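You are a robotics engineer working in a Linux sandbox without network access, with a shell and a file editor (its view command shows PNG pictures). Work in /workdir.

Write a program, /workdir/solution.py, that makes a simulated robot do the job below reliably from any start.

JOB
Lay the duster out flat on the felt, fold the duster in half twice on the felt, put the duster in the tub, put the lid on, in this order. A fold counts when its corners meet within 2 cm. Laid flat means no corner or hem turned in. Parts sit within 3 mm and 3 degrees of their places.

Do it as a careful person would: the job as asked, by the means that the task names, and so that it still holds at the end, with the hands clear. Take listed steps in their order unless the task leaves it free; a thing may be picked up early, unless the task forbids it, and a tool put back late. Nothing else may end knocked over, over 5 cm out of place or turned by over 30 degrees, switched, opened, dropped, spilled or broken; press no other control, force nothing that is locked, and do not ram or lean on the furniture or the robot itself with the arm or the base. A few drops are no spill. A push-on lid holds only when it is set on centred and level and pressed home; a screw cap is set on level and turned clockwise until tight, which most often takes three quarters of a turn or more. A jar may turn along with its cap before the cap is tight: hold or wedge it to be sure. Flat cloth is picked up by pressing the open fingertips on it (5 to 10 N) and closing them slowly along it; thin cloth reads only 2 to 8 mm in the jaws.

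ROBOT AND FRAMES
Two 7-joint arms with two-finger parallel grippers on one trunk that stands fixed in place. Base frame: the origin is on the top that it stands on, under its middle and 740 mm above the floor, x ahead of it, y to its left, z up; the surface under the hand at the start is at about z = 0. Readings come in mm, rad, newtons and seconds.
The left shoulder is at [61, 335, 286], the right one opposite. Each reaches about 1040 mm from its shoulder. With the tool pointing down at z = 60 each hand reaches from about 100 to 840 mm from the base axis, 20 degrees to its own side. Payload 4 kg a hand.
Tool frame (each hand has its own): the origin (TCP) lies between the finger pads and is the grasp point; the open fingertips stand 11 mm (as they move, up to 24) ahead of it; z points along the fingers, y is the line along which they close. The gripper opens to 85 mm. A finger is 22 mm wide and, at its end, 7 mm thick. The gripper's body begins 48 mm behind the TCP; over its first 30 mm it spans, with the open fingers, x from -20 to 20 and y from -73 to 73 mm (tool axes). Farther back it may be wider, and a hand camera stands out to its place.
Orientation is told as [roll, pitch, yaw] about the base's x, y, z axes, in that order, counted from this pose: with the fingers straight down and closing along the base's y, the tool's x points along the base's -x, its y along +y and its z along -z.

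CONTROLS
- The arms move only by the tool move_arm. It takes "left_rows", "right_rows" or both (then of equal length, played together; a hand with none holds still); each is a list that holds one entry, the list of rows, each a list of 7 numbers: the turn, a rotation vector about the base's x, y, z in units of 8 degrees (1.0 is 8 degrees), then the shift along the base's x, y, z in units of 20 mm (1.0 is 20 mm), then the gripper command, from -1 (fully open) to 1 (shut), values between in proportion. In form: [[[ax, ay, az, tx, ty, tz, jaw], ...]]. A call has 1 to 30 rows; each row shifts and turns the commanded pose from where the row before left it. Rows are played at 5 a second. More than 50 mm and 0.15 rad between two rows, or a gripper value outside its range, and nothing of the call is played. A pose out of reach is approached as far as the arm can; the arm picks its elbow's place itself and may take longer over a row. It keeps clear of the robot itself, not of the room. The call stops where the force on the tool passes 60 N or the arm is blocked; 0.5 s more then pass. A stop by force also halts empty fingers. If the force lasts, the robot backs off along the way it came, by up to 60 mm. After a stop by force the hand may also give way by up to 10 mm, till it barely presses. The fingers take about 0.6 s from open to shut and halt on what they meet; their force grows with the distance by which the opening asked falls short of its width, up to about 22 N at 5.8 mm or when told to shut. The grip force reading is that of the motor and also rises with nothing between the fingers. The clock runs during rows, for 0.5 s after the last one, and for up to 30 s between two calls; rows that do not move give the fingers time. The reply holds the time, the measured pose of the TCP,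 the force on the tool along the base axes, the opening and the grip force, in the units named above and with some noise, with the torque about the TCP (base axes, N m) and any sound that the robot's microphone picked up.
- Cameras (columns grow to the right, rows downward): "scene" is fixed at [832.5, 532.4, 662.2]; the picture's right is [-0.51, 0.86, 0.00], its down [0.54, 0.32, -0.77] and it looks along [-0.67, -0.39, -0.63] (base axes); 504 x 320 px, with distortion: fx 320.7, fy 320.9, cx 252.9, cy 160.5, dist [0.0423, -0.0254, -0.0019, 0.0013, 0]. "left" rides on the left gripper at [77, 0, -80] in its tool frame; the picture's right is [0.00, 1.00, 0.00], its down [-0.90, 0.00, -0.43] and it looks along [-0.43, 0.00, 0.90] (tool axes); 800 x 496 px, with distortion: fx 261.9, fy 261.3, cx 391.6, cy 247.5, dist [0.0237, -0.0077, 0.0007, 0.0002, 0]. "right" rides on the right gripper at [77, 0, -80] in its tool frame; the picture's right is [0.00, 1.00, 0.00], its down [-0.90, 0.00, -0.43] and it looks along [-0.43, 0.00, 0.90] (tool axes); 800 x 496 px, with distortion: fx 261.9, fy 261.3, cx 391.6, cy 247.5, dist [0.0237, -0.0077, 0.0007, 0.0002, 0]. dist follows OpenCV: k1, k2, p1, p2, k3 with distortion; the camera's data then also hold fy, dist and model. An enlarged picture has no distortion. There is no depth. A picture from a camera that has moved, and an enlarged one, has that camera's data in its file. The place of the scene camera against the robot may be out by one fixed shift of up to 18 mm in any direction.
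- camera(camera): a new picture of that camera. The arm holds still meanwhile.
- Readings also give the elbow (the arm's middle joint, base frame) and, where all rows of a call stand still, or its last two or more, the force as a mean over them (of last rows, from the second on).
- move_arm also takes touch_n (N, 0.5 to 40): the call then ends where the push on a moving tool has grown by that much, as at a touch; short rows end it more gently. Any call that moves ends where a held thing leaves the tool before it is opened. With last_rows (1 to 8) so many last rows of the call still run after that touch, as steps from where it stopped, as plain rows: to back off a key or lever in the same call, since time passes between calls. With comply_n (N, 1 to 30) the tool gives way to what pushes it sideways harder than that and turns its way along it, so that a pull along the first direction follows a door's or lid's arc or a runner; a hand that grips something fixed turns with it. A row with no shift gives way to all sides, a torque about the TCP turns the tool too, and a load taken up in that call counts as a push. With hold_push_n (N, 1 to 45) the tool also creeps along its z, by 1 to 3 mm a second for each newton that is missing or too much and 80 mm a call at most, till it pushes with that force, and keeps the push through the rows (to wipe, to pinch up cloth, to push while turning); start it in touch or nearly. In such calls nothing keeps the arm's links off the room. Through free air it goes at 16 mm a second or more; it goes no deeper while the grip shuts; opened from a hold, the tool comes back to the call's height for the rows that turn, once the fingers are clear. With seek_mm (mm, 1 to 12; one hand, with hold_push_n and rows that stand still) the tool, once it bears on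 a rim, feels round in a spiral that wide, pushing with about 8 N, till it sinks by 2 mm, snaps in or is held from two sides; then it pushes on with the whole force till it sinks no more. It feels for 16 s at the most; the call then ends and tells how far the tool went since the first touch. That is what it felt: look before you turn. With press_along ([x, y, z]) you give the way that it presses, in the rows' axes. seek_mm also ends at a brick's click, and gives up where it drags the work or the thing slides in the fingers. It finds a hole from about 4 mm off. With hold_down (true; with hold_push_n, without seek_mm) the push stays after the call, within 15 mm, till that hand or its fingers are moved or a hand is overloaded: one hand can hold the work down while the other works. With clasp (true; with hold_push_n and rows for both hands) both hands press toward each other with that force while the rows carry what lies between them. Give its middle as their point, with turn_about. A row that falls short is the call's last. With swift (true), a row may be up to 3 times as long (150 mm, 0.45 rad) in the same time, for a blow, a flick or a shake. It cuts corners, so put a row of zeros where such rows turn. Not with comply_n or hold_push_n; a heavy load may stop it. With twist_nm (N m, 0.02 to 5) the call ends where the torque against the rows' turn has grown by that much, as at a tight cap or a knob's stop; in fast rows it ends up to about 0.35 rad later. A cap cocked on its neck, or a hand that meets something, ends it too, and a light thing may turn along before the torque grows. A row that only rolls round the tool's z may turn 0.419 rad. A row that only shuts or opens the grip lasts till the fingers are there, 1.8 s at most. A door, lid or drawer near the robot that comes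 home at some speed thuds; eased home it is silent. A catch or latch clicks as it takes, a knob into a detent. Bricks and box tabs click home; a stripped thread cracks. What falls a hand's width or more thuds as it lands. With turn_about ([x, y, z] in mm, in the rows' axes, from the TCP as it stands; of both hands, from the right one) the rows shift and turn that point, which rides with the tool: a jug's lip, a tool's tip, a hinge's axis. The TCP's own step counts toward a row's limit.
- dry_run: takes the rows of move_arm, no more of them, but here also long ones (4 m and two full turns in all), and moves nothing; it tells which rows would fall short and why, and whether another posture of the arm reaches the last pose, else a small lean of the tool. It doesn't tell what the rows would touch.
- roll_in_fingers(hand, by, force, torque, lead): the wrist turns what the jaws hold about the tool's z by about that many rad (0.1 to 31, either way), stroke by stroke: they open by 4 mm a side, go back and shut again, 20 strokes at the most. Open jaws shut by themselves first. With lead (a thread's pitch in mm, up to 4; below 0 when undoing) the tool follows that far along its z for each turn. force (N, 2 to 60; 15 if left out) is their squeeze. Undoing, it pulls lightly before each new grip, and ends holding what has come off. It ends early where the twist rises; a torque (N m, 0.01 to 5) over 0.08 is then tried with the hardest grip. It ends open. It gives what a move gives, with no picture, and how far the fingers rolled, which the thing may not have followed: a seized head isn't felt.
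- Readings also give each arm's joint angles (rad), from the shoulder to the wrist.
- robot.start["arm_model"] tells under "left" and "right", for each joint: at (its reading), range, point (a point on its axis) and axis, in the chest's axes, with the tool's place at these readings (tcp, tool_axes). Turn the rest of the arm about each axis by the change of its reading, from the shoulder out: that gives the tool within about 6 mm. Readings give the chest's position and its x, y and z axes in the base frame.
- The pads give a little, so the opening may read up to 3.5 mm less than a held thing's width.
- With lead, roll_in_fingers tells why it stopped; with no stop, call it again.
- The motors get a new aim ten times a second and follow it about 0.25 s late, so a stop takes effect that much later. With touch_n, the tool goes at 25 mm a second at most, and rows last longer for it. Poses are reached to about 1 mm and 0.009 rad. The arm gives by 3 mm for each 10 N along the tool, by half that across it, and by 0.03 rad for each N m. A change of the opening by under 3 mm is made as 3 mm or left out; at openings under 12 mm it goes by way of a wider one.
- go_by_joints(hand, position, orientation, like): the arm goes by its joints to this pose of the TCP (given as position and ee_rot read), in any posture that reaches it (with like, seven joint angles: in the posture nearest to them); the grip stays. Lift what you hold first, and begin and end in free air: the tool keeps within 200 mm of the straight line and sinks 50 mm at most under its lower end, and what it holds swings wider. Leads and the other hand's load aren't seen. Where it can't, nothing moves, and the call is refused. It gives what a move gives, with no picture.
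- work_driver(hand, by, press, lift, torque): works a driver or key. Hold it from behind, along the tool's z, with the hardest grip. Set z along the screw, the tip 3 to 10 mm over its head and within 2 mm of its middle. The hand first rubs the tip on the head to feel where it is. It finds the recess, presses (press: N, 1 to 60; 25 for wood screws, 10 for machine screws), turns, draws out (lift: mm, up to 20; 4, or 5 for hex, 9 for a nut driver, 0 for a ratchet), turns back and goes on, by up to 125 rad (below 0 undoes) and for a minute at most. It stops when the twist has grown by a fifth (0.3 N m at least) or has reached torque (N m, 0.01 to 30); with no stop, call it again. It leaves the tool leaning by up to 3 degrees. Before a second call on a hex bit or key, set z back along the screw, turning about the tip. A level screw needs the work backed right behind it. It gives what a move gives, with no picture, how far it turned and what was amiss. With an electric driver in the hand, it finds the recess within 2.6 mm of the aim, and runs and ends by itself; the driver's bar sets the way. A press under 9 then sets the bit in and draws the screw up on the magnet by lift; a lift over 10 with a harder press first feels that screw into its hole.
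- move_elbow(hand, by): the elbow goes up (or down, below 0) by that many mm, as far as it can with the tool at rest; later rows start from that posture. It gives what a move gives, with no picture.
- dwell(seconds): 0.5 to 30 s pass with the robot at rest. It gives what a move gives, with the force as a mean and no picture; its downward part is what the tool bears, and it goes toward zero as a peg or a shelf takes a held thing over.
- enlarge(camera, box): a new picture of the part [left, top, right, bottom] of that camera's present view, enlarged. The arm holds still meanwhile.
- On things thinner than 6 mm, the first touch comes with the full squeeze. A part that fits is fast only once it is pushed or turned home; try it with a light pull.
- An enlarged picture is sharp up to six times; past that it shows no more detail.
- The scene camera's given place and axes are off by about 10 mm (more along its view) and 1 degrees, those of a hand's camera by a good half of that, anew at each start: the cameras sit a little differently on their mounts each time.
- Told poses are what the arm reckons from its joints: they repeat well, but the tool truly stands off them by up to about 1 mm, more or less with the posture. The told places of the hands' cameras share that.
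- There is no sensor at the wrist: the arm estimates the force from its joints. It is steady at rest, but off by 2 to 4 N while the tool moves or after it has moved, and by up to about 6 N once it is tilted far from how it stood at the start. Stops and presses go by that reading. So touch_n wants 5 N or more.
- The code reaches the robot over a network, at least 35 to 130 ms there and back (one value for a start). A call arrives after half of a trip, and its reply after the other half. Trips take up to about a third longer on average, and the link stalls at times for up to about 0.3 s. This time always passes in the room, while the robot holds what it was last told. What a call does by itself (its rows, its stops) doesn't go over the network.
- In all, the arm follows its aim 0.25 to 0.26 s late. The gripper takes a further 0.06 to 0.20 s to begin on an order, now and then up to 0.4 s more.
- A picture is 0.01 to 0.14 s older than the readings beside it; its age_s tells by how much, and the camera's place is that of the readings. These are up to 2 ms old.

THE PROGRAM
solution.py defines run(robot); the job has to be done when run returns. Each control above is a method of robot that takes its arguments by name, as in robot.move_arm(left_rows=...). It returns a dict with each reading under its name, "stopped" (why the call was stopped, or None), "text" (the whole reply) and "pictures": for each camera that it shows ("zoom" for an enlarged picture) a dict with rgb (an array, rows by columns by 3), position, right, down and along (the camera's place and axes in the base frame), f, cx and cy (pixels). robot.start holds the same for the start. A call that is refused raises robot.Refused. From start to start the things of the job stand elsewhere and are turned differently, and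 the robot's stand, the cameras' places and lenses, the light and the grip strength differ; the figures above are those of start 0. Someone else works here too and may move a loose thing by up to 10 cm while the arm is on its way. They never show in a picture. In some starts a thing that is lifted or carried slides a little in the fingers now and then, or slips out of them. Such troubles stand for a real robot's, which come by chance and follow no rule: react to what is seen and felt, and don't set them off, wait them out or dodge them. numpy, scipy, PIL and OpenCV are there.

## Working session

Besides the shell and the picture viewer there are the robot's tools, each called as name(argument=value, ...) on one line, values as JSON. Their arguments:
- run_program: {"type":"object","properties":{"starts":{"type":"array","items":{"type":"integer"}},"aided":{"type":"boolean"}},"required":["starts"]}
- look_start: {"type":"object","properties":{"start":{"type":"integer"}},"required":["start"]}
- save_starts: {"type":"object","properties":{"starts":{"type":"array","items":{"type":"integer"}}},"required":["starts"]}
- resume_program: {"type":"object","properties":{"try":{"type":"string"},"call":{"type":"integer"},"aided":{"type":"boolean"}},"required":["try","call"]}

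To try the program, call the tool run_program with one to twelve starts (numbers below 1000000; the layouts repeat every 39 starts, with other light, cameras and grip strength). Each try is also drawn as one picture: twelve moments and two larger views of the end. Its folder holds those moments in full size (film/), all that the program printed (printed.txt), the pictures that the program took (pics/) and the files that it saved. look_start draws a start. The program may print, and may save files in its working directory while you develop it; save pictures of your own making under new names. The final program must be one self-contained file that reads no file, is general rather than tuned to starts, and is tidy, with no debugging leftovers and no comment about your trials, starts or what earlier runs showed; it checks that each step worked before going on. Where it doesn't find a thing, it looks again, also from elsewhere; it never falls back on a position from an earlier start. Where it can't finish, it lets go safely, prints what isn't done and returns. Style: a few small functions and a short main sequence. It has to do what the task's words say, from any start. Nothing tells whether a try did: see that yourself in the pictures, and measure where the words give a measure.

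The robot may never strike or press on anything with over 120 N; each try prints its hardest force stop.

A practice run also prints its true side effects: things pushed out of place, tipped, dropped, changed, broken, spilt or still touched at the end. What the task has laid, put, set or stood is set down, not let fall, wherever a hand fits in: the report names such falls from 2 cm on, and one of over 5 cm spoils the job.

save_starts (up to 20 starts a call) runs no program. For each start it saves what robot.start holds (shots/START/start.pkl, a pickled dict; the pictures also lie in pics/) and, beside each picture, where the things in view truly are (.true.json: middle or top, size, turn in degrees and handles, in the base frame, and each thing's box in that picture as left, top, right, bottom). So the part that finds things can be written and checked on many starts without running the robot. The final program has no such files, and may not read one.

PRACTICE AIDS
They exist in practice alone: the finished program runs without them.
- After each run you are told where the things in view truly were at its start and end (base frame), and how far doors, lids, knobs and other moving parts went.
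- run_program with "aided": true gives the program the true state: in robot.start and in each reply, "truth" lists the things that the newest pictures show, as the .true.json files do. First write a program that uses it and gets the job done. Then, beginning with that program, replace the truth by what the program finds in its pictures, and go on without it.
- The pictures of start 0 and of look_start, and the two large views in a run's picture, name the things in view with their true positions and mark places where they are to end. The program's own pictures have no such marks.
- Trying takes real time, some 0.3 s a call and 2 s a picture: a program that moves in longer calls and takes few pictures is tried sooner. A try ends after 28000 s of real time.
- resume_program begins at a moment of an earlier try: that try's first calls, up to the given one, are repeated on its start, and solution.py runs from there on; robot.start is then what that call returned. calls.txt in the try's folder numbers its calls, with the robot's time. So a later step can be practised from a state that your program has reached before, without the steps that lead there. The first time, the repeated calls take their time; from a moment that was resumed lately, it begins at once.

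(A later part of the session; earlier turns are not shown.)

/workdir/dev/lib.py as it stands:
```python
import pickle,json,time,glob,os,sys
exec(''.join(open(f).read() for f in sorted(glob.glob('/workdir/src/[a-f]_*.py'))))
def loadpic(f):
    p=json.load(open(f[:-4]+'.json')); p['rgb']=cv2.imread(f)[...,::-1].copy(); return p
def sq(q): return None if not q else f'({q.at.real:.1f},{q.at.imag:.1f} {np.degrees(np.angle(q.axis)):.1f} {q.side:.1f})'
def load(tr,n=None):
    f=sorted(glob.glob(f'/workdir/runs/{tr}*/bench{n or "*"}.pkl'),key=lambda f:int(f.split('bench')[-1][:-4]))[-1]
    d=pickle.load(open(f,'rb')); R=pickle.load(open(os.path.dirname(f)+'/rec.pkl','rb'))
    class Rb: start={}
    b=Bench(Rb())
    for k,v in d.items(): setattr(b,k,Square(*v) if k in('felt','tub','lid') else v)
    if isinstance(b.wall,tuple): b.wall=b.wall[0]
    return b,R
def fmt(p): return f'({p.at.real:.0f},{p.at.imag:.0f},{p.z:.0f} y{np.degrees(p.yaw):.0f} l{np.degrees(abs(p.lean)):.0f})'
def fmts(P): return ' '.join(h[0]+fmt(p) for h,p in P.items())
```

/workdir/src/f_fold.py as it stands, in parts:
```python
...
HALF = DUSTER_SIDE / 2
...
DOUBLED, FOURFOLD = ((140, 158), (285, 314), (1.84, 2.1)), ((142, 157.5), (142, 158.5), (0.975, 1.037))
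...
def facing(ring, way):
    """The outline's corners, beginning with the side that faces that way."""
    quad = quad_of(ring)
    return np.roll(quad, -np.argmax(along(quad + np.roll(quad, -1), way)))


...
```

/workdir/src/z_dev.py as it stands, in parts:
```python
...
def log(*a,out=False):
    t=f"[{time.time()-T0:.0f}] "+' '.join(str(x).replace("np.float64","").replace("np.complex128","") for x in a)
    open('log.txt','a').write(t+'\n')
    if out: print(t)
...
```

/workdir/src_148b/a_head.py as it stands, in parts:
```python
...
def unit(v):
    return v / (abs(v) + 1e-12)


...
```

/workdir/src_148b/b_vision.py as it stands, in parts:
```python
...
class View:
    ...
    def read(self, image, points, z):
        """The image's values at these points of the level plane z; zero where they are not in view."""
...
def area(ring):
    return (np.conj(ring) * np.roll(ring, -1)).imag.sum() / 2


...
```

```bash
cd /workdir; cat dev/rec.py; grep -h "folded? 297 1" runs/14[78]*/log.txt | cut -c1-170 | head -70
```

```text
# rec.py RUN starts [first last] : montage of recorded looks
exec(open('/workdir/dev/lib.py').read())
run=sys.argv[1]; W=int(os.environ.get('W',250)); cols=int(os.environ.get('C',8)); ims=[]
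for s in sys.argv[2].split(','):
    s,_,sel=s.partition(':')
    R=pickle.load(open(glob.glob(f'/workdir/runs/{run}_*start{s}*/rec.pkl')[0] if s else glob.glob(f'/workdir/runs/{run}*/rec.pkl')[0],'rb')); idx=list(range(len(R)))
    if sel: a,_,b=sel.partition('-'); idx=idx[int(a)-1:int(b or a)]
    for i in idx:
        r=R[i]; im=np.ascontiguousarray(r['img'][...,::-1]); n=im.shape[0]
        im=np.clip((im.astype(float)-30)*1.35,0,255).astype(np.uint8)
        px=lambda p:(int(round(((p-r['P0'])/r['ax']).real)),int(round(-((p-r['P0'])/r['ax']).imag)))
        for k,c in enumerate(r['truth'].get('own_corners',[])): cv2.circle(im,px(complex(*c[:2])),7,(0,0,255),2)
        for g in r.get('grips',[]): cv2.drawMarker(im,px(g),(255,0,0),cv2.MARKER_CROSS,22,3)
        m=r['ring'].mean(); x,y=px(m); h=int(os.environ.get('H',235)); im=cv2.copyMakeBorder(im,400,400,400,400,0)[y+400-h:y+400+h,x+400-h:x+400+h]
        im=cv2.resize(im,(W,W),interpolation=cv2.INTER_AREA); cv2.putText(im,f"{s}#{i+1} {area(r['ring'])/297**2:.2f} {r.get('tag','')}",(3,13),0,0.45,(255,255,255),1); ims.append(im)
    while len(ims)%cols and not os.environ.get('PACK'): ims.append(np.zeros((W,W,3),np.uint8))
while len(ims)%cols: ims.append(np.zeros((W,W,3),np.uint8))
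cv2.imwrite('/workdir/view/m.png',np.vstack([np.hstack(ims[i:i+cols]) for i in range(0,len(ims),cols)]))
[664]   folded? 297 1 n154 len 147 wid 303 area 1.951 way 5 [6, 287, 14, 292, 286, 293] [(-149, -47), (-145, -61), (140, -82), (142, -83)]
[833]   folded? 297 1 n184 len 147 wid 304 area 1.944 way 5 [6, 290, 7, 291, 294, 287] [(-155, -49), (-153, -55), (132, -86), (136, -86)]
[997]   folded? 297 1 n215 len 149 wid 301 area 1.960 way 5 [6, 289, 5, 288, 291, 286] [(-154, -51), (-152, -56), (132, -89), (134, -88)]
[1327]   folded? 297 1 n294 len 153 wid 309 area 1.974 way 178 [9, 291, 9, 285, 288, 289] [(-144, -68), (-141, -76), (144, -73), (147, -65)]
[3920]   folded? 297 1 n831 len 148 wid 310 area 1.944 way 174 [15, 278, 6, 287, 286, 279] [(-146, -59), (-138, -66), (140, -75), (141, -74)]
[4023]   folded? 297 1 n862 len 149 wid 307 area 2.006 way 174 [17, 287, 13, 294, 299, 282] [(-155, -56), (-143, -61), (138, -80), (144, -77)]
[4161]   folded? 297 1 n892 len 149 wid 308 area 2.017 way 174 [12, 287, 10, 296, 292, 291] [(-148, -60), (-143, -63), (144, -77), (148, -70)]
[1668]   folded? 297 1 n298 len 147 wid 309 area 1.854 way 48 [292, 7, 285, 37, 288, 288] [(-146, -69), (-142, -75), (140, -39), (146, -68)]
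[2940]   folded? 297 1 n534 len 151 wid 304 area 1.983 way -163 [291, 16, 285, 26, 297, 281] [(-152, -64), (-139, -43), (139, -83), (145, -69)]
[1310]   folded? 297 1 n248 len 147 wid 310 area 1.948 way 166 [9, 288, 20, 281, 295, 274] [(-146, -72), (-139, -68), (135, -61), (149, -73)]
[2258]   folded? 297 1 n414 len 150 wid 306 area 1.951 way 166 [8, 283, 20, 283, 291, 275] [(-147, -73), (-139, -70), (135, -67), (144, -77)]
[2399]   folded? 297 1 n445 len 146 wid 307 area 1.931 way 166 [7, 290, 20, 286, 297, 279] [(-141, -81), (-134, -78), (143, -55), (156, -62)]
[2526]   folded? 297 1 n475 len 150 wid 303 area 1.968 way 166 [12, 295, 18, 290, 295, 290] [(-146, -68), (-145, -79), (144, -59), (150, -68)]
[2655]   folded? 297 1 n503 len 148 wid 305 area 1.952 way 166 [9, 289, 21, 286, 288, 287] [(-155, -58), (-155, -49), (130, -76), (131, -90)]
[2769]   folded? 297 1 n532 len 146 wid 305 area 1.967 way 166 [7, 293, 19, 287, 298, 283] [(-159, -50), (-154, -47), (126, -82), (136, -91)]
[2869]   folded? 297 1 n561 len 150 wid 311 area 1.992 way 166 [12, 291, 20, 288, 298, 281] [(-162, -39), (-153, -31), (120, -98), (133, -85)]
[661]   folded? 297 1 n137 len 146 wid 310 area 1.859 way 15 [285, 5, 282, 6, 288, 279] [(-143, -73), (-138, -70), (141, -67), (145, -72)]
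[1653]   folded? 297 1 n283 len 150 wid 306 area 1.975 way 13 [289, 11, 287, 3, 290, 286] [(-145, -70), (-145, -59), (141, -79), (144, -78)]
[2305]   folded? 297 1 n409 len 144 wid 308 area 1.878 way 17 [4, 281, 7, 281, 285, 278] [(-143, -79), (-139, -72), (138, -61), (141, -62)]
[2457]   folded? 297 1 n440 len 148 wid 307 area 1.914 way 17 [5, 286, 11, 292, 288, 291] [(-153, -52), (-149, -62), (137, -76), (138, -73)]
[471]   folded? 297 1 n121 len 148 wid 309 area 1.954 way 15 [291, 11, 288, 10, 292, 287] [(-145, -74), (-144, -63), (142, -69), (147, -69)]
[1524]   folded? 297 1 n314 len 149 wid 308 area 1.891 way 10 [11, 284, 9, 275, 281, 277] [(-146, -53), (-139, -48), (133, -86), (136, -75)]
[1697]   folded? 297 1 n344 len 145 wid 309 area 1.908 way 10 [16, 293, 7, 277, 281, 289] [(-145, -61), (-141, -56), (135, -81), (148, -71)]
[485]   folded? 297 1 n125 len 156 wid 307 area 1.971 way -172 [289, 34, 292, 17, 303, 277] [(-154, -38), (-141, -68), (135, -79), (148, -67)]
[650]   folded? 297 1 n158 len 151 wid 308 area 1.993 way -172 [296, 16, 290, 24, 305, 281] [(-154, -61), (-145, -74), (136, -78), (151, -59)]
[1448]   folded? 297 1 n299 len 144 wid 308 area 1.924 way -167 [9, 282, 2, 290, 290, 282] [(-150, -53), (-142, -56), (139, -77), (140, -75)]
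[4214]   folded? 297 1 n913 len 151 wid 314 area 1.954 way -170 [18, 280, 3, 282, 279, 282] [(-133, -68), (-132, -85), (146, -64), (149, -66)]
[4339]   folded? 297 1 n947 len 150 wid 307 area 2.005 way -170 [14, 290, 11, 292, 291, 291] [(-141, -69), (-140, -82), (149, -53), (150, -61)]
[4431]   folded? 297 1 n981 len 148 wid 307 area 2.003 way -170 [12, 292, 9, 296, 301, 288] [(-149, -73), (-140, -68), (147, -67), (152, -60)]
[1769]   folded? 297 1 n313 len 152 wid 308 area 1.965 way 15 [289, 6, 289, 9, 286, 292] [(-143, -70), (-140, -78), (146, -73), (149, -72)]
[1923]   folded? 297 1 n344 len 146 wid 303 area 1.953 way 15 [293, 6, 291, 6, 297, 288] [(-153, -69), (-147, -67), (141, -76), (144, -74)]
[2049]   folded? 297 1 n377 len 146 wid 302 area 1.953 way 15 [293, 8, 292, 3, 295, 290] [(-152, -68), (-149, -67), (141, -78), (143, -75)]
[2174]   folded? 297 1 n408 len 146 wid 304 area 1.945 way 15 [294, 6, 290, 2, 292, 292] [(-151, -69), (-150, -67), (140, -78), (142, -78)]
[3459]   folded? 297 1 n755 len 149 wid 307 area 1.993 way -162 [4, 289, 5, 291, 293, 287] [(-144, -79), (-143, -74), (144, -76), (148, -75)]
[2024]   folded? 297 1 n411 len 149 wid 306 area 1.956 way -169 [5, 287, 29, 290, 284, 294] [(-152, -38), (-149, -67), (135, -82), (138, -84)]
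[957]   folded? 297 1 n224 len 149 wid 308 area 1.964 way 47 [290, 9, 287, 28, 295, 282] [(-149, -67), (-144, -73), (138, -74), (145, -47)]
[4428]   folded? 297 1 n963 len 152 wid 306 area 1.970 way -167 [291, 10, 280, 18, 284, 287] [(-138, -89), (-135, -71), (145, -64), (152, -62)]
[4515]   folded? 297 1 n994 len 148 wid 301 area 1.966 way -167 [290, 6, 288, 12, 287, 292] [(-132, -87), (-129, -97), (154, -48), (157, -49)]
[2139]   folded? 297 1 n511 len 150 wid 310 area 1.972 way 46 [3, 291, 6, 290, 288, 293] [(-155, -57), (-154, -57), (134, -79), (137, -79)]
[2784]   folded? 297 1 n690 len 154 wid 311 area 1.941 way 163 [11, 281, 30, 284, 277, 288] [(-138, -57), (-129, -86), (147, -68), (151, -61)]
[2871]   folded? 297 1 n722 len 153 wid 307 area 1.975 way 163 [33, 291, 19, 274, 264, 301] [(-142, -75), (-131, -90), (132, -71), (158, -49)]
[1177]   folded? 297 1 n247 len 153 wid 308 area 2.012 way 15 [291, 6, 293, 8, 293, 290] [(-146, -73), (-145, -65), (144, -74), (147, -80)]
[1304]   folded? 297 1 n277 len 149 wid 302 area 1.979 way 15 [294, 3, 294, 5, 296, 291] [(-150, -68), (-147, -66), (144, -73), (146, -74)]
[1415]   folded? 297 1 n307 len 147 wid 304 area 1.966 way 15 [292, 7, 293, 6, 299, 287] [(-155, -60), (-149, -62), (137, -80), (144, -78)]
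[2422]   folded? 297 1 n576 len 144 wid 312 area 1.924 way -167 [282, 25, 290, 8, 287, 284] [(-146, -69), (-138, -46), (141, -79), (144, -77)]
[1075]   folded? 297 1 n269 len 153 wid 308 area 1.969 way -164 [291, 10, 285, 14, 293, 282] [(-142, -77), (-140, -67), (142, -78), (151, -67)]
[1200]   folded? 297 1 n303 len 150 wid 304 area 1.971 way -164 [295, 14, 292, 16, 300, 288] [(-151, -73), (-147, -60), (141, -78), (148, -64)]
[1338]   folded? 297 1 n337 len 152 wid 305 area 2.025 way -164 [297, 17, 296, 21, 302, 293] [(-147, -77), (-143, -60), (149, -73), (154, -53)]
[1460]   folded? 297 1 n369 len 156 wid 303 area 2.021 way -164 [296, 20, 294, 24, 301, 291] [(-148, -82), (-145, -62), (146, -71), (151, -48)]
[1583]   folded? 297 1 n401 len 155 wid 300 area 2.048 way -164 [297, 22, 295, 23, 298, 295] [(-144, -62), (-143, -83), (151, -67), (152, -44)]
[1691]   folded? 297 1 n433 len 158 wid 301 area 2.076 way -164 [296, 24, 296, 27, 298, 296] [(-144, -62), (-143, -85), (152, -69), (152, -42)]
[2287]   folded? 297 1 n611 len 148 wid 306 area 1.953 way -164 [292, 2, 292, 8, 291, 292] [(-146, -67), (-145, -69), (146, -78), (146, -70)]
[2867]   folded? 297 1 n808 len 149 wid 304 area 1.963 way -167 [288, 7, 277, 33, 290, 276] [(-142, -68), (-140, -74), (135, -49), (148, -79)]
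[1240]   folded? 297 1 n287 len 150 wid 306 area 1.980 way -167 [285, 9, 285, 20, 287, 285] [(-146, -67), (-145, -59), (139, -86), (141, -66)]
[1823]   folded? 297 1 n363 len 151 wid 304 area 1.979 way -130 [8, 288, 5, 286, 290, 284] [(-144, -77), (-140, -75), (144, -70), (146, -75)]
[1833]   folded? 297 1 n369 len 151 wid 305 area 1.982 way -130 [8, 288, 5, 286, 290, 284] [(-144, -77), (-140, -75), (144, -70), (146, -76)]
[1843]   folded? 297 1 n375 len 151 wid 305 area 1.984 way -130 [8, 288, 5, 286, 290, 284] [(-144, -77), (-140, -75), (144, -70), (146, -76)]
[1854]   folded? 297 1 n381 len 151 wid 305 area 1.981 way -130 [8, 288, 5, 286, 290, 284] [(-144, -77), (-140, -75), (144, -70), (146, -76)]
[1866]   folded? 297 1 n387 len 151 wid 304 area 1.980 way -130 [8, 288, 5, 286, 290, 284] [(-144, -77), (-140, -75), (144, -70), (146, -75)]
[1878]   folded? 297 1 n393 len 151 wid 305 area 1.982 way -130 [8, 288, 5, 286, 290, 284] [(-144, -77), (-140, -75), (144, -70), (146, -75)]
[1891]   folded? 297 1 n399 len 151 wid 305 area 1.982 way -130 [8, 288, 5, 286, 290, 284] [(-144, -77), (-140, -75), (144, -70), (146, -76)]
[1902]   folded? 297 1 n405 len 151 wid 305 area 1.982 way -130 [8, 288, 5, 286, 290, 284] [(-144, -77), (-140, -75), (144, -70), (146, -76)]
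[540]   folded? 297 1 n139 len 148 wid 304 area 1.939 way 159 [3, 288, 16, 284, 288, 284] [(-147, -65), (-142, -51), (140, -83), (140, -82)]
[640]   folded? 297 1 n169 len 147 wid 300 area 1.961 way 159 [7, 293, 14, 286, 286, 293] [(-149, -67), (-149, -54), (136, -80), (143, -79)]
[750]   folded? 297 1 n201 len 148 wid 302 area 1.958 way 159 [7, 294, 9, 287, 287, 293] [(-147, -72), (-146, -66), (140, -76), (146, -73)]
[1743]   folded? 297 1 n442 len 148 wid 310 area 1.900 way -16 [280, 20, 288, 5, 287, 281] [(-148, -68), (-146, -63), (133, -81), (140, -67)]
[2497]   folded? 297 1 n681 len 150 wid 302 area 1.998 way 164 [278, 17, 288, 7, 290, 277] [(-146, -74), (-134, -70), (142, -77), (144, -75)]
[2543]   folded? 297 1 n700 len 147 wid 289 area 1.888 way 164 [267, 18, 278, 7, 279, 266] [(-136, -79), (-124, -74), (141, -68), (143, -66)]
[2614]   folded? 297 1 n731 len 148 wid 305 area 1.984 way 164 [284, 27, 294, 9, 298, 280] [(-144, -83), (-130, -71), (149, -61), (153, -58)]
[2684]   folded? 297 1 n760 len 148 wid 305 area 1.979 way 164 [286, 23, 293, 9, 297, 282] [(-139, -89), (-129, -80), (151, -52), (155, -49)]
```

```bash
cd /workdir; cat > dev/strips.py <<'E'
exec(open('/workdir/dev/lib.py').read())
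rows=[]
for d in sorted(glob.glob('/workdir/runs/14[4-9]_start*')+glob.glob('/workdir/runs/15*_start*')):
    try: R=pickle.load(open(d+'/rec.pkl','rb'))
    except Exception: continue
    prev=False
    for r in R:
        ch=[c for c in r.get('checks',[]) if c[1]==297]
        if ch and ch[0][2] and not prev and r['truth'].get('own_corners'):
            C=np.array(r['truth']['own_corners']); Z=C@[1,1j,0]; way=ch[0][0]
            Q=(Z-r['ring'].mean())/way; o=np.argsort(Q.imag)
            for side,(a,b) in ((-1,o[:2]),(1,o[2:])):
                rows.append((abs(Z[a]-Z[b]),d[-12:],r,way,side,(a,b)))
        prev=bool(ch)
rows.sort(key=lambda x:-x[0]); print(len(rows),[round(x[0]) for x in rows])
ims=[]
for m,name,r,way,side,ab in rows[:24]+rows[-24:-8]:
    quad=facing(r['ring'],-way); c=min(quad[:2],key=lambda q:-side*((q-r['ring'].mean())/way).imag)
    g=np.arange(-25,85,0.5); P=c+way*(g[:,None]-1j*side*g[None,:])
    L=(P-r['P0'])/r['ax']; im=cv2.remap(np.ascontiguousarray(r['img'][...,::-1]),np.float32(L.real),np.float32(-L.imag),cv2.INTER_CUBIC)
    med=np.median(im[110:200,110:200],axis=(0,1)); im=np.clip((im-med)*2.5+[110,160,170],0,255).astype(np.uint8)
    for k in ab:
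        z=(complex(*r['truth']['own_corners'][k][:2])-c)/way; cv2.circle(im,(int((-side*z.imag+25)*2),int((z.real+25)*2)),3,(0,0,255),1)
    cv2.putText(im,f'{name} {m:.0f}',(3,13),0,0.45,(255,255,255),1); ims.append(im)
cv2.imwrite('/workdir/view/m.png',np.vstack([np.hstack(ims[i:i+8]) for i in range(0,len(ims)-7,8)]))
E
cat dev/lib.py; sed -n 1,60p src/z_dev.py | grep -n "REC" ; python dev/strips.py
```

```text
import pickle,json,time,glob,os,sys
exec(''.join(open(f).read() for f in sorted(glob.glob('/workdir/src/[a-f]_*.py'))))
def loadpic(f):
    p=json.load(open(f[:-4]+'.json')); p['rgb']=cv2.imread(f)[...,::-1].copy(); return p
def sq(q): return None if not q else f'({q.at.real:.1f},{q.at.imag:.1f} {np.degrees(np.angle(q.axis)):.1f} {q.side:.1f})'
def load(tr,n=None):
    f=sorted(glob.glob(f'/workdir/runs/{tr}*/bench{n or "*"}.pkl'),key=lambda f:int(f.split('bench')[-1][:-4]))[-1]
    d=pickle.load(open(f,'rb')); R=pickle.load(open(os.path.dirname(f)+'/rec.pkl','rb'))
    class Rb: start={}
    b=Bench(Rb())
    for k,v in d.items(): setattr(b,k,Square(*v) if k in('felt','tub','lid') else v)
    if isinstance(b.wall,tuple): b.wall=b.wall[0]
    return b,R
def fmt(p): return f'({p.at.real:.0f},{p.at.imag:.0f},{p.z:.0f} y{np.degrees(p.yaw):.0f} l{np.degrees(abs(p.lean)):.0f})'
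def fmts(P): return ' '.join(h[0]+fmt(p) for h,p in P.items())
5:T0=time.time(); REC=[]
33:def save(): pickle.dump(REC,open('rec.pkl','wb'))
37:    log(f'  move V3 doubt {d:.1f}'+' peel'*(r[0].width==PEEL_WIDTH),fmts(r[1]),'->',fmts(r[2][-1]),f'{time.time()-t:.1f}s'); REC[-1]['grips']=[g.at for g in r[0].grips]; REC[-1]['tag']=REC[-1].get('tag','')+f' {len(r[1])}h'; save(); return r
52:    REC.append(dict(ring=ring,truth=d,img=v.read(v.rgb,P,2).astype(np.uint8),P0=P[0,0],ax=b.felt.axis,n=spy.n)); save()
54:    log(f'#{len(REC)} n{spy.n} t{spy.t:.0f} area {area(ring)/297**2:.3f} open',d.get('lies_open'),[(round(np.degrees(c.angle)),round(c.blunt)) for c in cs] if len(cs)<6 else len(cs))
92 [33, 33, 30, 30, 29, 28, 25, 24, 22, 20, 19, 19, 18, 17, 17, 16, 16, 15, 15, 14, 14, 14, 14, 13, 13, 12, 12, 12, 12, 11, 11, 11, 11, 11, 11, 10, 10, 9, 9, 9, 9, 9, 9, 9, 8, 8, 8, 8, 8, 8, 8, 8, 8, 7, 7, 7, 7, 7, 6, 6, 6, 6, 6, 5, 5, 5, 5, 5, 4, 4, 4, 4, 4, 4, 4, 3, 3, 3, 3, 3, 3, 3, 3, 2, 2, 2, 2, 1, 1, 1, 1, 0]
```

View /workdir/view/m.png

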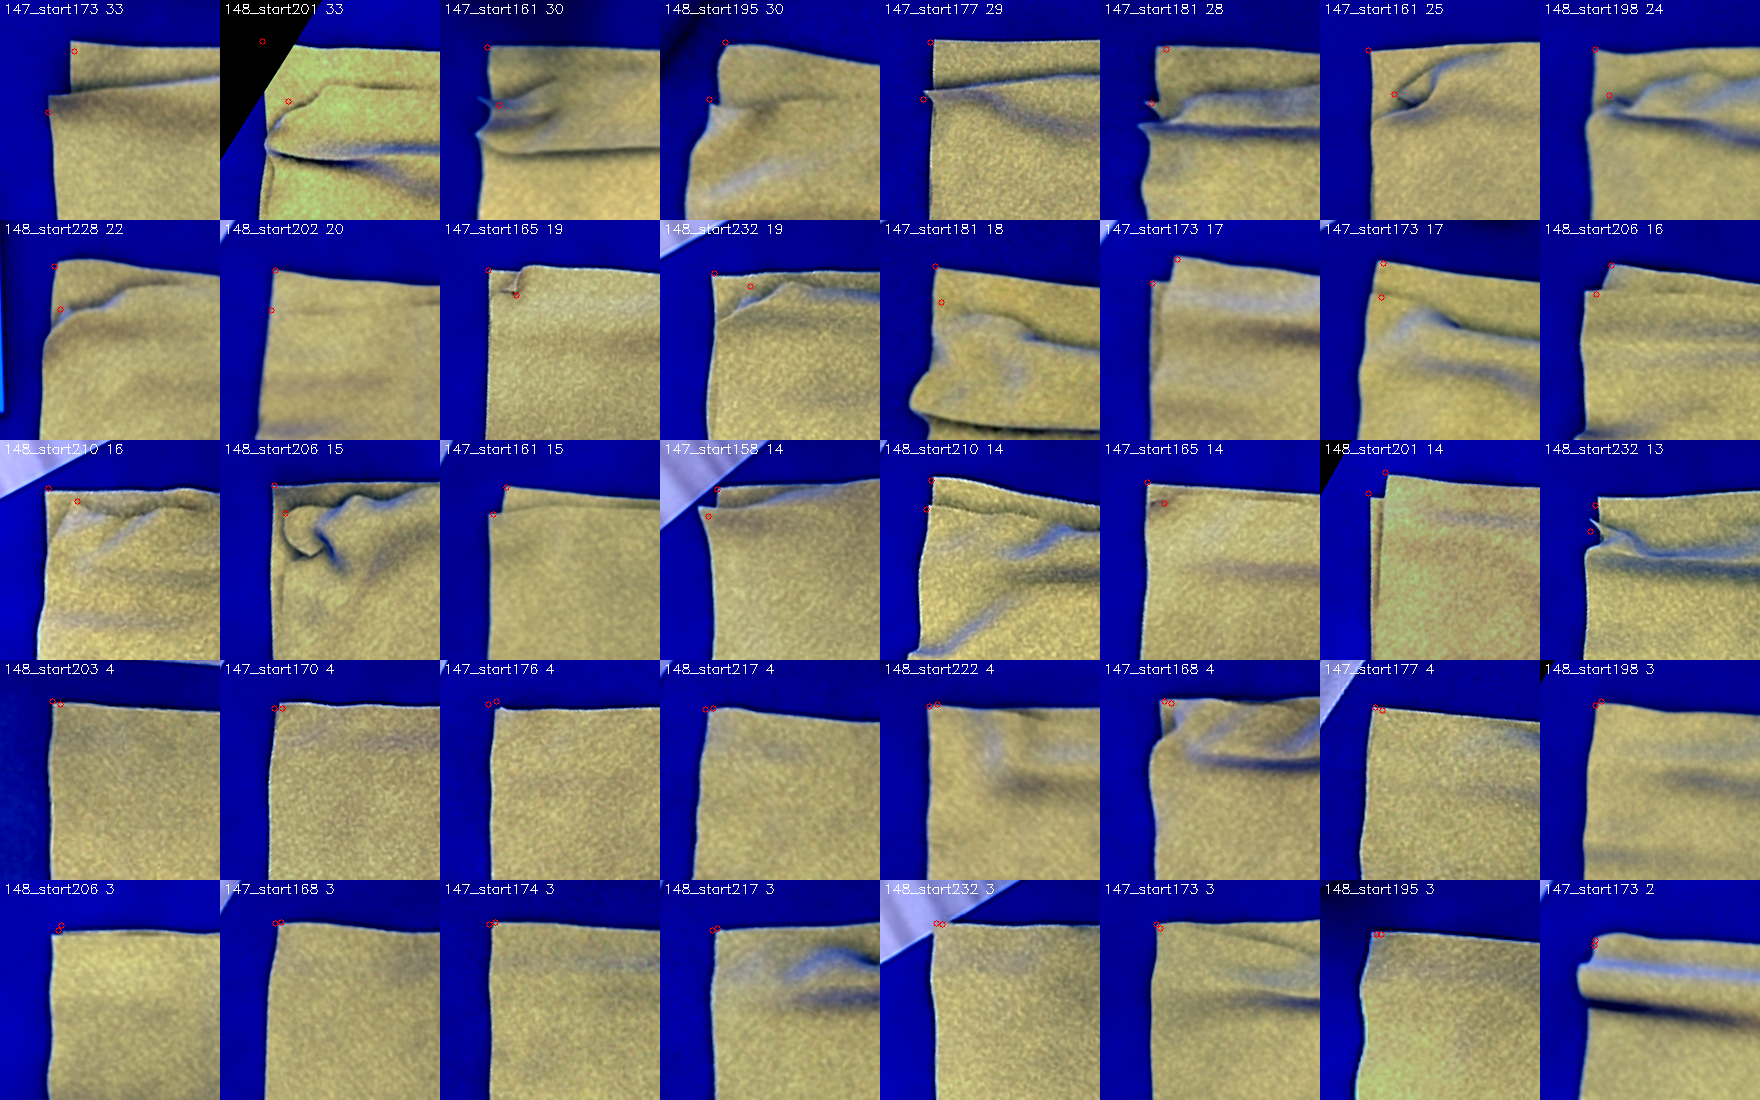

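```bash
cd /workdir; sed -n 1,110p src/b_vision.py; sed -n 45,56p src/z_dev.py; cat > dev/rough.py <<'E'
exec(open('/workdir/dev/lib.py').read())
from scipy.ndimage import gaussian_filter
def reader(r):
    def rd(P):
        L=(P-r['P0'])/r['ax']; return cv2.remap(np.ascontiguousarray(r['img']),np.float32(L.real),np.float32(-L.imag),cv2.INTER_LINEAR).astype(float)
    return rd
def feats(rd,ring,c,way,side):
    g=np.arange(-10,100,1.); P=c+way*(g[:,None]-1j*side*g[None,:]); im=rd(P)
    L=(ring-c)/way; m=np.zeros(P.shape,np.uint8); cv2.fillPoly(m,[np.int32(np.c_[-side*L.imag+10,L.real+10].round())],1)
    m=cv2.erode(m,np.ones((7,7)),borderValue=1)*(im.sum(2)>30); G=np.log(im[...,:2].sum(2)+1)
    def sm(s): return gaussian_filter(G*m,s)/(gaussian_filter(m*1.,s)+1e-9)
    out=[]
    for s1,s2,(a,b),w in ((1.5,6,(16,55),45),(1.5,6,(16,45),30),(1.2,3,(16,50),40),(1.5,4,(18,60),60),(2,8,(16,60),40)):
        D=(sm(s1)-sm(s2))*m; z=D[a+10:b+10,10:10+w]; out.append(np.percentile(-z,98.5)*100)
    return out
rows=[]
for d in sorted(glob.glob('/workdir/runs/1[34][0-9]_start*')+glob.glob('/workdir/runs/15*_start*')):
    try: R=pickle.load(open(d+'/rec.pkl','rb'))
    except Exception: continue
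    prev=False
    for r in R:
        ch=[c for c in r.get('checks',[]) if c[1]==297]
        if ch and ch[0][2] and r['truth'].get('own_corners'):
            C=np.array(r['truth']['own_corners']); Z=C@[1,1j,0]; way=ch[0][0]
            Q=(Z-r['ring'].mean())/way; o=np.argsort(Q.imag); quad=facing(r['ring'],-way)
            for side,(a,b) in ((-1,o[:2]),(1,o[2:])):
                c=min(quad[:2],key=lambda q:-side*((q-r['ring'].mean())/way).imag)
                rows.append((abs(Z[a]-Z[b]),prev,d[-12:],feats(reader(r),r['ring'],c,way,side)))
        prev=bool(ch)
rows.sort(key=lambda x:-x[0])
for m,p,n,f in rows:
    if m>17: print(round(m),int(p),n,np.round(f,1))
F=np.array([r[3] for r in rows]); M=np.array([r[0] for r in rows]); first=np.array([not r[1] for r in rows])
for k in range(F.shape[1]):
    for q in (70,80,85,90,95):
        t=np.percentile(F[M<16,k],q); print(k,q,round(t,1),'bad caught first',(F[(M>21)&first,k]>t).sum(),'/',((M>21)&first).sum(),'all',(F[M>21,k]>t).sum(),'/',(M>21).sum(),' good first rej',round((F[(M<16)&first,k]>t).mean(),2))
E
python dev/rough.py
```

```text
# ---------------------------------------------------------------- pictures

class View:
    """A picture with its camera's geometry; `mount` corrects the camera's told place and axes."""

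    def __init__(self, picture, mount=np.zeros(6)):
        self.picture, self.mount = picture, mount
        self.rgb = np.asarray(picture['rgb'], np.float32)
        self.red, self.blue, self.light = tones(self.rgb)
        self.wood = (abs(self.red) < 0.08) & (abs(self.blue) < 0.1) & (self.light > -0.35)
        self.warm = ((self.red > -0.13) | (self.rgb[..., 0] > 240)) & (self.red < 0.15) & (self.light > -1.6)

    def frame(self, mount):
        told = np.array([self.picture[k] for k in ('right', 'down', 'along')], float)
        axes = Rotation.from_rotvec(mount[3:] / 1000).as_matrix() @ told
        return np.array(self.picture['position']) + mount[:3] @ told, axes

    def eye(self):
        """The place on the table under the camera, and the camera's height."""
        x, y, z = self.frame(self.mount)[0]
        return complex(x, y), z

    def rays(self, points, z):
        place, axes = self.frame(self.mount)
        return (xyz(points, z) - place) @ axes.T

    def landing(self, rays, z, mount):
        place, axes = self.frame(mount)
        ways = rays @ axes
        hits = place + ways * ((z - place[2]) / ways[:, 2])[:, None]
        return hits[:, 0] + 1j * hits[:, 1]

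    def read(self, image, points, z):
        """The image's values at these points of the level plane z; zero where they are not in view."""
        lens, rays = self.picture, self.rays(points, z)
        x, y = (rays[..., i] / np.maximum(rays[..., 2], 1) for i in (0, 1))
        k1, k2, p1, p2 = lens.get('dist', np.zeros(5))[:4]
        r2 = x * x + y * y
        radial = 1 + k1 * r2 + k2 * r2 * r2
        u = lens['cx'] + lens['f'] * (x * radial + 2 * p1 * x * y + p2 * (r2 + 2 * x * x))
        v = lens['cy'] + lens.get('fy', lens['f']) * (y * radial + 2 * p2 * x * y + p1 * (r2 + 2 * y * y))
        u[r2 > 3.5] = -9
        return cv2.remap(np.float32(image), np.float32(u), np.float32(v), cv2.INTER_LINEAR)

    def shows(self, kind):
        """Which pixels have that thing's colour."""
        if kind.name == 'lid':
            return self.red < -0.35
        grey = (abs(self.red + 0.19) < 0.08) & (abs(self.blue - 0.36) < 0.14)
        if kind is FELT:
            return grey & (abs(self.light + 0.5) < 0.4)
        return grey & (self.light > 0) | (kind is FULL_TUB) & self.warm & (self.blue < -0.16)


def tones(rgb):
    """Log redness, blueness and lightness of each pixel, counted from those of the wooden top."""
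    log = np.log(cv2.GaussianBlur(rgb, (0, 0), 0.7) + 4)
    tone = np.dstack([log[..., 0] - log[..., 1], log[..., 2] - log[..., 1], log[..., 1]])
    sample, wood = tone[::4, ::4].reshape(-1, 3), np.array([0.19, -0.37, 5.1])
    for spread in (0.15, 0.1, 0.07):
        like = sample[(abs(sample - wood) < [spread, spread, 0.4]).all(1)]
        if len(like) > 100:
            wood = np.median(like, 0)
    return np.moveaxis(tone - wood.astype(np.float32), -1, 0)


def search(views, kind, around, radius):
    """The square of that kind that fits the views best, to some mm, or None."""
    step = 6
    points = grid(around, radius + kind.side * 0.7, step)
    votes = sum(view.read(view.shows(kind) - (1.0 * view.wood if kind is FELT else 0.5 * ~view.shows(kind)), points, kind.top)
                for view in views)
    size, box = len(points), round(kind.side / step) | 1
    middle, found = (size - 1) / 2, []
    for degrees in range(0, 90, 2):
        turned = cv2.warpAffine(votes, cv2.getRotationMatrix2D((middle, middle), degrees, 1), (size, size))
        inner, outer = (cv2.boxFilter(turned, -1, (n, n), normalize=False, borderType=cv2.BORDER_CONSTANT)
                        for n in (box, box + 8))
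        _, score, _, (col, row) = cv2.minMaxLoc(2 * inner - outer)
        axis = np.exp(1j * np.radians(degrees))
        found.append((score, Square(around + axis * step * complex(col - middle, row - middle), axis, kind.side)))
    score, square = max(found, key=lambda entry: entry[0])
    return square if score > 0.3 * box * box else None


def edge_rays(view, kind, square, span):
    """Camera rays to the colour edges near the square's sides, and the side that each belongs to."""
    offsets = np.arange(-span - 2, span + 2.1, 0.5)
    sides = np.repeat(QUARTERS, 40)
    feet = square.side * (0.5 + 1j * np.tile(np.linspace(-0.46, 0.46, 40), 4))
    points = square.at + square.axis * sides[:, None] * (feet[:, None] + offsets)
    profile = view.read(view.rgb @ np.float32(kind.edge_colour), points, kind.top)
    in_view = view.read(view.light > -1.2, points, kind.top)[:, :len(offsets) // 2 + 4].min(1) > 0.9
    slope = gaussian_filter1d(profile, 1.5, axis=1, order=1)
    rows, peak = np.arange(len(feet)), slope[:, 3:-3].argmax(1) + 3
    before, top, after = (slope[rows, peak + k] for k in (-1, 0, 1))
    shift = 0.5 * np.clip((before - after) / np.minimum(2 * (before - 2 * top + after), -1e-6), -1, 1)
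    good = in_view & (top > 3)
    return view.rays(points[rows, peak] + square.axis * sides * shift, kind.top)[good], sides[good]


def refine(views, kind, square, calibrate=False):
    """Fits the square to its edges: with its apparent size, or else with the camera's mount. None if unseen."""
    for span in (16, 7, 3):
        edges = [edge_rays(view, kind, square, span) for view in views]

        def misses(x):
            mount = x[3:] if calibrate else views[0].mount
            side = kind.side if calibrate else x[3]
def look_down(s,*a,**k): s.lastview=_ld(s,*a,**k); return s.lastview
Bench.look_down=look_down
_ol=Bench.outline
def outline(b):
    ring=_ol(b); spy=b.robot
    d=spy.truth.get('duster',{}); cs=corners_of(ring); v=b.ringview
    P=grid(ring.mean(),260,1.0,b.felt.axis)[::-1]
    REC.append(dict(ring=ring,truth=d,img=v.read(v.rgb,P,2).astype(np.uint8),P0=P[0,0],ax=b.felt.axis,n=spy.n)); save()
    pickle.dump({k:v for k,v in vars(b).items() if k in('wall','mounts','duster','last_held','middle')} | {k:tuple(getattr(b,k)) for k in ('felt','tub','lid')},open(f'bench{spy.n}.pkl','wb'))
    log(f'#{len(REC)} n{spy.n} t{spy.t:.0f} area {area(ring)/297**2:.3f} open',d.get('lies_open'),[(round(np.degrees(c.angle)),round(c.blunt)) for c in cs] if len(cs)<6 else len(cs))
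    return ring
Bench.outline=outline
51 0 138_start136 [4.  4.5 1.6 1.9 5.6]
33 1 148_start195 [2.9 2.7 1.6 2.2 4.4]
33 0 147_start173 [7.4 8.  4.9 3.4 7.3]
33 0 148_start201 [ 8.3  6.4  3.8 10.4 14.2]
30 0 138_start134 [17.  16.3 11.2 12.6 15.3]
30 0 147_start161 [11.3  9.   4.9  8.6 10.2]
30 0 148_start195 [4.9 5.4 2.3 2.8 6. ]
29 0 147_start177 [11.5 12.2  7.2  4.2 11.5]
28 0 147_start181 [12.6 13.5  7.   9.  13. ]
27 1 148_start201 [1.2 1.3 1.  0.9 1.1]
25 0 147_start161 [12.1 15.1  7.7  6.7 13.5]
24 0 148_start198 [14.  13.4  8.6  9.6 13.6]
24 1 147_start173 [3.8 4.1 2.6 2.5 3.9]
24 1 148_start201 [1.5 1.5 1.2 1.1 1.5]
24 1 148_start201 [0.8 0.8 0.7 0.7 0.6]
24 1 148_start228 [5.3 5.9 4.2 3.5 4.7]
23 1 148_start228 [5.  5.6 3.2 2.6 5.4]
23 1 148_start201 [1.2 1.2 1.  0.9 1.1]
22 0 148_start228 [6.6 7.7 4.9 3.3 6.1]
22 0 /132_start98 [14.6  4.4  9.8 13.6 12.6]
22 1 148_start201 [1.7 1.8 1.2 1.2 1.8]
21 1 148_start201 [3.8 5.6 3.1 1.8 3.7]
20 0 138_start136 [ 9.5 11.4  6.3  5.5  9.5]
20 0 148_start202 [2.6 2.8 1.6 1.8 2.6]
20 0 138_start134 [8.6 8.9 5.2 6.1 8.8]
20 1 148_start201 [1.6 1.8 1.1 1.2 1.4]
19 0 147_start165 [1.7 1.7 1.  1.1 1.8]
19 1 148_start232 [6.8 7.8 3.9 3.8 7.4]
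19 0 148_start232 [3.  2.9 1.9 1.9 3. ]
19 0 138_start148 [3.5 3.5 1.9 3.  2.9]
19 0 138_start129 [2.  2.  1.2 1.7 1.8]
19 1 148_start195 [2.1 2.6 1.5 1.5 2. ]
18 0 147_start181 [4.9 5.2 3.  5.3 4.5]
18 1 147_start165 [1.9 1.2 1.  1.4 1.7]
18 1 148_start206 [ 7.4 10.7  4.8  3.9  8.6]
17 0 147_start173 [4.1 4.2 2.6 2.5 4.1]
17 0 147_start173 [10.5  2.2  3.9  6.5  8.6]
0 70 2.4 bad caught first 12 / 12 all 16 / 21  good first rej 0.38
0 80 3.0 bad caught first 12 / 12 all 15 / 21  good first rej 0.28
0 85 3.6 bad caught first 12 / 12 all 15 / 21  good first rej 0.2
0 90 4.6 bad caught first 11 / 12 all 13 / 21  good first rej 0.12
0 95 6.2 bad caught first 10 / 12 all 10 / 21  good first rej 0.07
1 70 2.3 bad caught first 12 / 12 all 16 / 21  good first rej 0.36
1 80 2.9 bad caught first 12 / 12 all 15 / 21  good first rej 0.25
1 85 4.0 bad caught first 12 / 12 all 15 / 21  good first rej 0.18
1 90 5.3 bad caught first 10 / 12 all 12 / 21  good first rej 0.12
1 95 7.6 bad caught first 8 / 12 all 8 / 21  good first rej 0.06
2 70 1.4 bad caught first 12 / 12 all 16 / 21  good first rej 0.34
2 80 1.7 bad caught first 11 / 12 all 14 / 21  good first rej 0.24
2 85 2.2 bad caught first 11 / 12 all 14 / 21  good first rej 0.19
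2 90 3.0 bad caught first 10 / 12 all 12 / 21  good first rej 0.12
2 95 3.8 bad caught first 9 / 12 all 10 / 21  good first rej 0.07
3 70 1.6 bad caught first 12 / 12 all 16 / 21  good first rej 0.42
3 80 2.1 bad caught first 11 / 12 all 15 / 21  good first rej 0.28
3 85 2.5 bad caught first 11 / 12 all 14 / 21  good first rej 0.21
3 90 2.9 bad caught first 10 / 12 all 11 / 21  good first rej 0.16
3 95 3.8 bad caught first 8 / 12 all 8 / 21  good first rej 0.08
4 70 2.6 bad caught first 12 / 12 all 16 / 21  good first rej 0.37
4 80 3.2 bad caught first 12 / 12 all 16 / 21  good first rej 0.27
4 85 3.7 bad caught first 12 / 12 all 16 / 21  good first rej 0.19
4 90 4.5 bad caught first 12 / 12 all 14 / 21  good first rej 0.13
4 95 6.7 bad caught first 9 / 12 all 9 / 21  good first rej 0.06
```

```bash
cd /workdir; cat > dev/packs.py <<'E'
exec(open('/workdir/dev/rough.py').read().split('rows=[]')[0])
rows=[]
for d in sorted(glob.glob('/workdir/runs/1[34][0-9]_start*')+glob.glob('/workdir/runs/15*_start*')):
    try: R=pickle.load(open(d+'/rec.pkl','rb'))
    except Exception: continue
    for r in R:
        ch=[c for c in r.get('checks',[]) if c[1]==148.5]
        if ch and r['truth'].get('own_corners'):
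            ring=r['ring']; way=ch[0][0]; C=np.array(r['truth']['own_corners']); Z=C@[1,1j,0]
            quad=facing(ring,way); local=(ring-quad[:2].mean())/(1j*unit(quad[1]-quad[0])); sz=local.real.max(),np.ptp(local.imag),area(ring)/HALF**2
            if not(0.93<sz[2]<1.075): continue
            side=int(np.sign(((Z.mean()-ring.mean())/way).imag)); q=facing(ring,-way); c=min(q[:2],key=lambda q:-side*((q-ring.mean())/way).imag)
            rows.append((abs(Z[:,None]-Z[None]).max(),d[-12:],r,way,side,c,sz,all(a<s<b for s,(a,b) in zip(sz,FOURFOLD)),feats(reader(r),ring,c,way,side)))
rows.sort(key=lambda x:x[0]); ims=[]
for m,name,r,way,side,c,sz,ok,f in rows:
    print(round(m),name,int(ok),np.round(sz,3),np.round(f,1))
    g=np.arange(-20,170,0.85); P=c+way*(g[:,None]-1j*side*g[None,:]); im=reader(r)(P)[...,::-1]
    med=np.median(im[80:160,80:160],axis=(0,1)); im=np.ascontiguousarray(np.clip((im-med)*2.5+[110,160,170],0,255).astype(np.uint8))
    for k in range(4):
        z=(complex(*r['truth']['own_corners'][k][:2])-c)/way; cv2.circle(im,(int((-side*z.imag+20)/.85),int((z.real+20)/.85)),3,(0,0,255),1)
    cv2.putText(im,f'{name[:3]}_{name[-3:]} {m:.0f} ok{int(ok)}',(3,13),0,0.45,(255,255,255),1); ims.append(im)
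while len(ims)%8: ims.append(ims[0]*0)
cv2.imwrite('/workdir/view/m.png',np.vstack([np.hstack(ims[i:i+8]) for i in range(0,len(ims),8)]))
E
python dev/packs.py
```

```text
12 147_start158 1 [151.688 156.017   1.022] [2.4 3.4 1.4 1.1 3. ]
14 147_start160 1 [154.551 157.698   1.032] [1.6 1.7 1.1 1.1 1.7]
14 147_start168 1 [150.289 158.191   1.005] [2.7 3.2 1.5 1.6 3.1]
15 147_start174 1 [152.673 153.771   1.021] [2.6 2.9 1.8 1.6 2.4]
15 /132_start98 1 [155.996 154.748   1.025] [10.5  4.9  4.2  7.2  9.4]
15 /132_start98 1 [155.896 154.626   1.026] [10.8  4.9  4.1  7.6  9.2]
15 /132_start98 1 [155.991 154.101   1.026] [10.4  4.3  4.1  7.4  9.5]
17 138_start148 1 [152.737 152.674   1.015] [7.5 6.1 3.5 5.  6.1]
17 147_start168 1 [157.274 157.173   1.035] [1.9 2.1 1.3 1.2 2.2]
17 146_start119 1 [153.704 156.638   0.986] [1.4 1.7 1.1 1.2 1.6]
17 148_start202 1 [153.534 158.156   0.986] [6.4 7.1 3.4 3.8 6.5]
17 /132_start92 1 [151.323 152.145   1.014] [3.6 4.4 3.2 2.3 3.1]
18 138_start137 1 [153.239 151.44    0.983] [7.2 7.  5.1 3.5 7.8]
18 /133_start61 1 [151.04  150.114   1.009] [1.4 1.3 1.3 1.4 1.4]
18 148_start225 1 [154.843 156.267   1.034] [5.4 5.8 3.4 3.4 6. ]
18 /131_start61 1 [150.905 151.171   1.003] [1.5 1.3 1.2 1.4 1.7]
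18 /133_start61 1 [150.905 151.171   1.003] [1.5 1.3 1.2 1.4 1.7]
19 /133_start61 1 [150.869 149.925   1.009] [1.4 1.3 1.4 1.2 1.5]
19 148_start217 0 [148.303 162.082   0.987] [3.3 3.5 1.6 1.8 3.9]
19 /133_start61 1 [150.756 150.873   1.011] [1.4 1.4 1.4 1.2 1.4]
20 /133_start61 1 [150.585 150.414   1.01 ] [1.6 1.4 1.4 1.3 2. ]
20 138_start126 0 [148.953 162.197   1.022] [4.5 4.6 3.5 3.  3.8]
20 148_start232 0 [149.156 158.897   0.973] [8.  7.7 4.4 5.  8.8]
21 148_start201 0 [153.872 162.356   1.052] [1.2 1.2 1.1 1.  0.9]
21 147_start168 1 [152.445 153.908   1.016] [1.5 1.4 1.2 1.  1.5]
22 147_start176 0 [156.094 159.196   1.04 ] [5.9 6.  3.5 3.8 6.4]
22 147_start177 1 [153.42  151.549   1.   ] [1.9 2.  1.4 1.4 1.8]
25 147_start160 0 [155.729 160.515   1.046] [2.6 2.7 1.2 1.5 3.2]
26 147_start181 0 [156.046 160.484   1.044] [2.7 3.  1.6 1.4 2.9]
28 132_start104 0 [150.078 149.837   0.955] [4.4 4.  2.4 3.  5.1]
29 147_start173 0 [155.296 158.564   1.034] [1.3 1.3 0.9 1.1 1.5]
31 147_start165 0 [161.486 152.301   1.074] [9.7 9.7 7.  7.2 9. ]
31 148_start198 0 [155.851 158.503   1.046] [1.8 1.4 1.  1.1 2. ]
34 148_start232 0 [162.699 165.563   1.052] [5.8 5.2 3.6 3.9 5.6]
35 138_start136 0 [159.865 159.552   1.064] [11.4 15.3  6.1  5.6 12. ]
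35 148_start206 0 [160.518 159.889   1.056] [10.3  5.3  6.5  6.4 11.2]
36 147_start161 0 [163.382 160.444   1.066] [3.9 4.1 2.1 1.7 4.1]
37 138_start143 0 [155.101 167.361   1.071] [6.5 6.5 3.5 4.1 6.9]
38 148_start210 1 [153.8   155.808   1.015] [4.4 4.8 2.2 2.5 5.5]
38 138_start122 0 [153.172 162.872   1.038] [8.2 9.7 6.  5.  8. ]
42 148_start217 0 [161.995 162.188   1.025] [5.1 4.8 3.1 3.1 5.4]
44 /132_start83 0 [152.133 163.548   1.042] [6.6 3.9 3.3 4.1 6.6]
44 148_start210 1 [155.818 153.209   1.002] [1.5 1.8 1.1 1.2 1.8]
46 138_start143 0 [182.02  158.378   1.071] [5.9 5.8 3.7 3.8 6. ]
47 148_start210 0 [158.098 162.277   1.04 ] [5.8 6.4 3.6 3.6 5.9]
47 148_start222 0 [166.77  158.622   1.058] [7.9 5.4 4.4 5.4 7.7]
70 138_start136 0 [167.27  169.665   1.075] [5.5 6.3 3.  3.1 6.2]
76 138_start136 0 [157.981 170.566   1.047] [5.  1.2 2.9 3.6 5.1]
```

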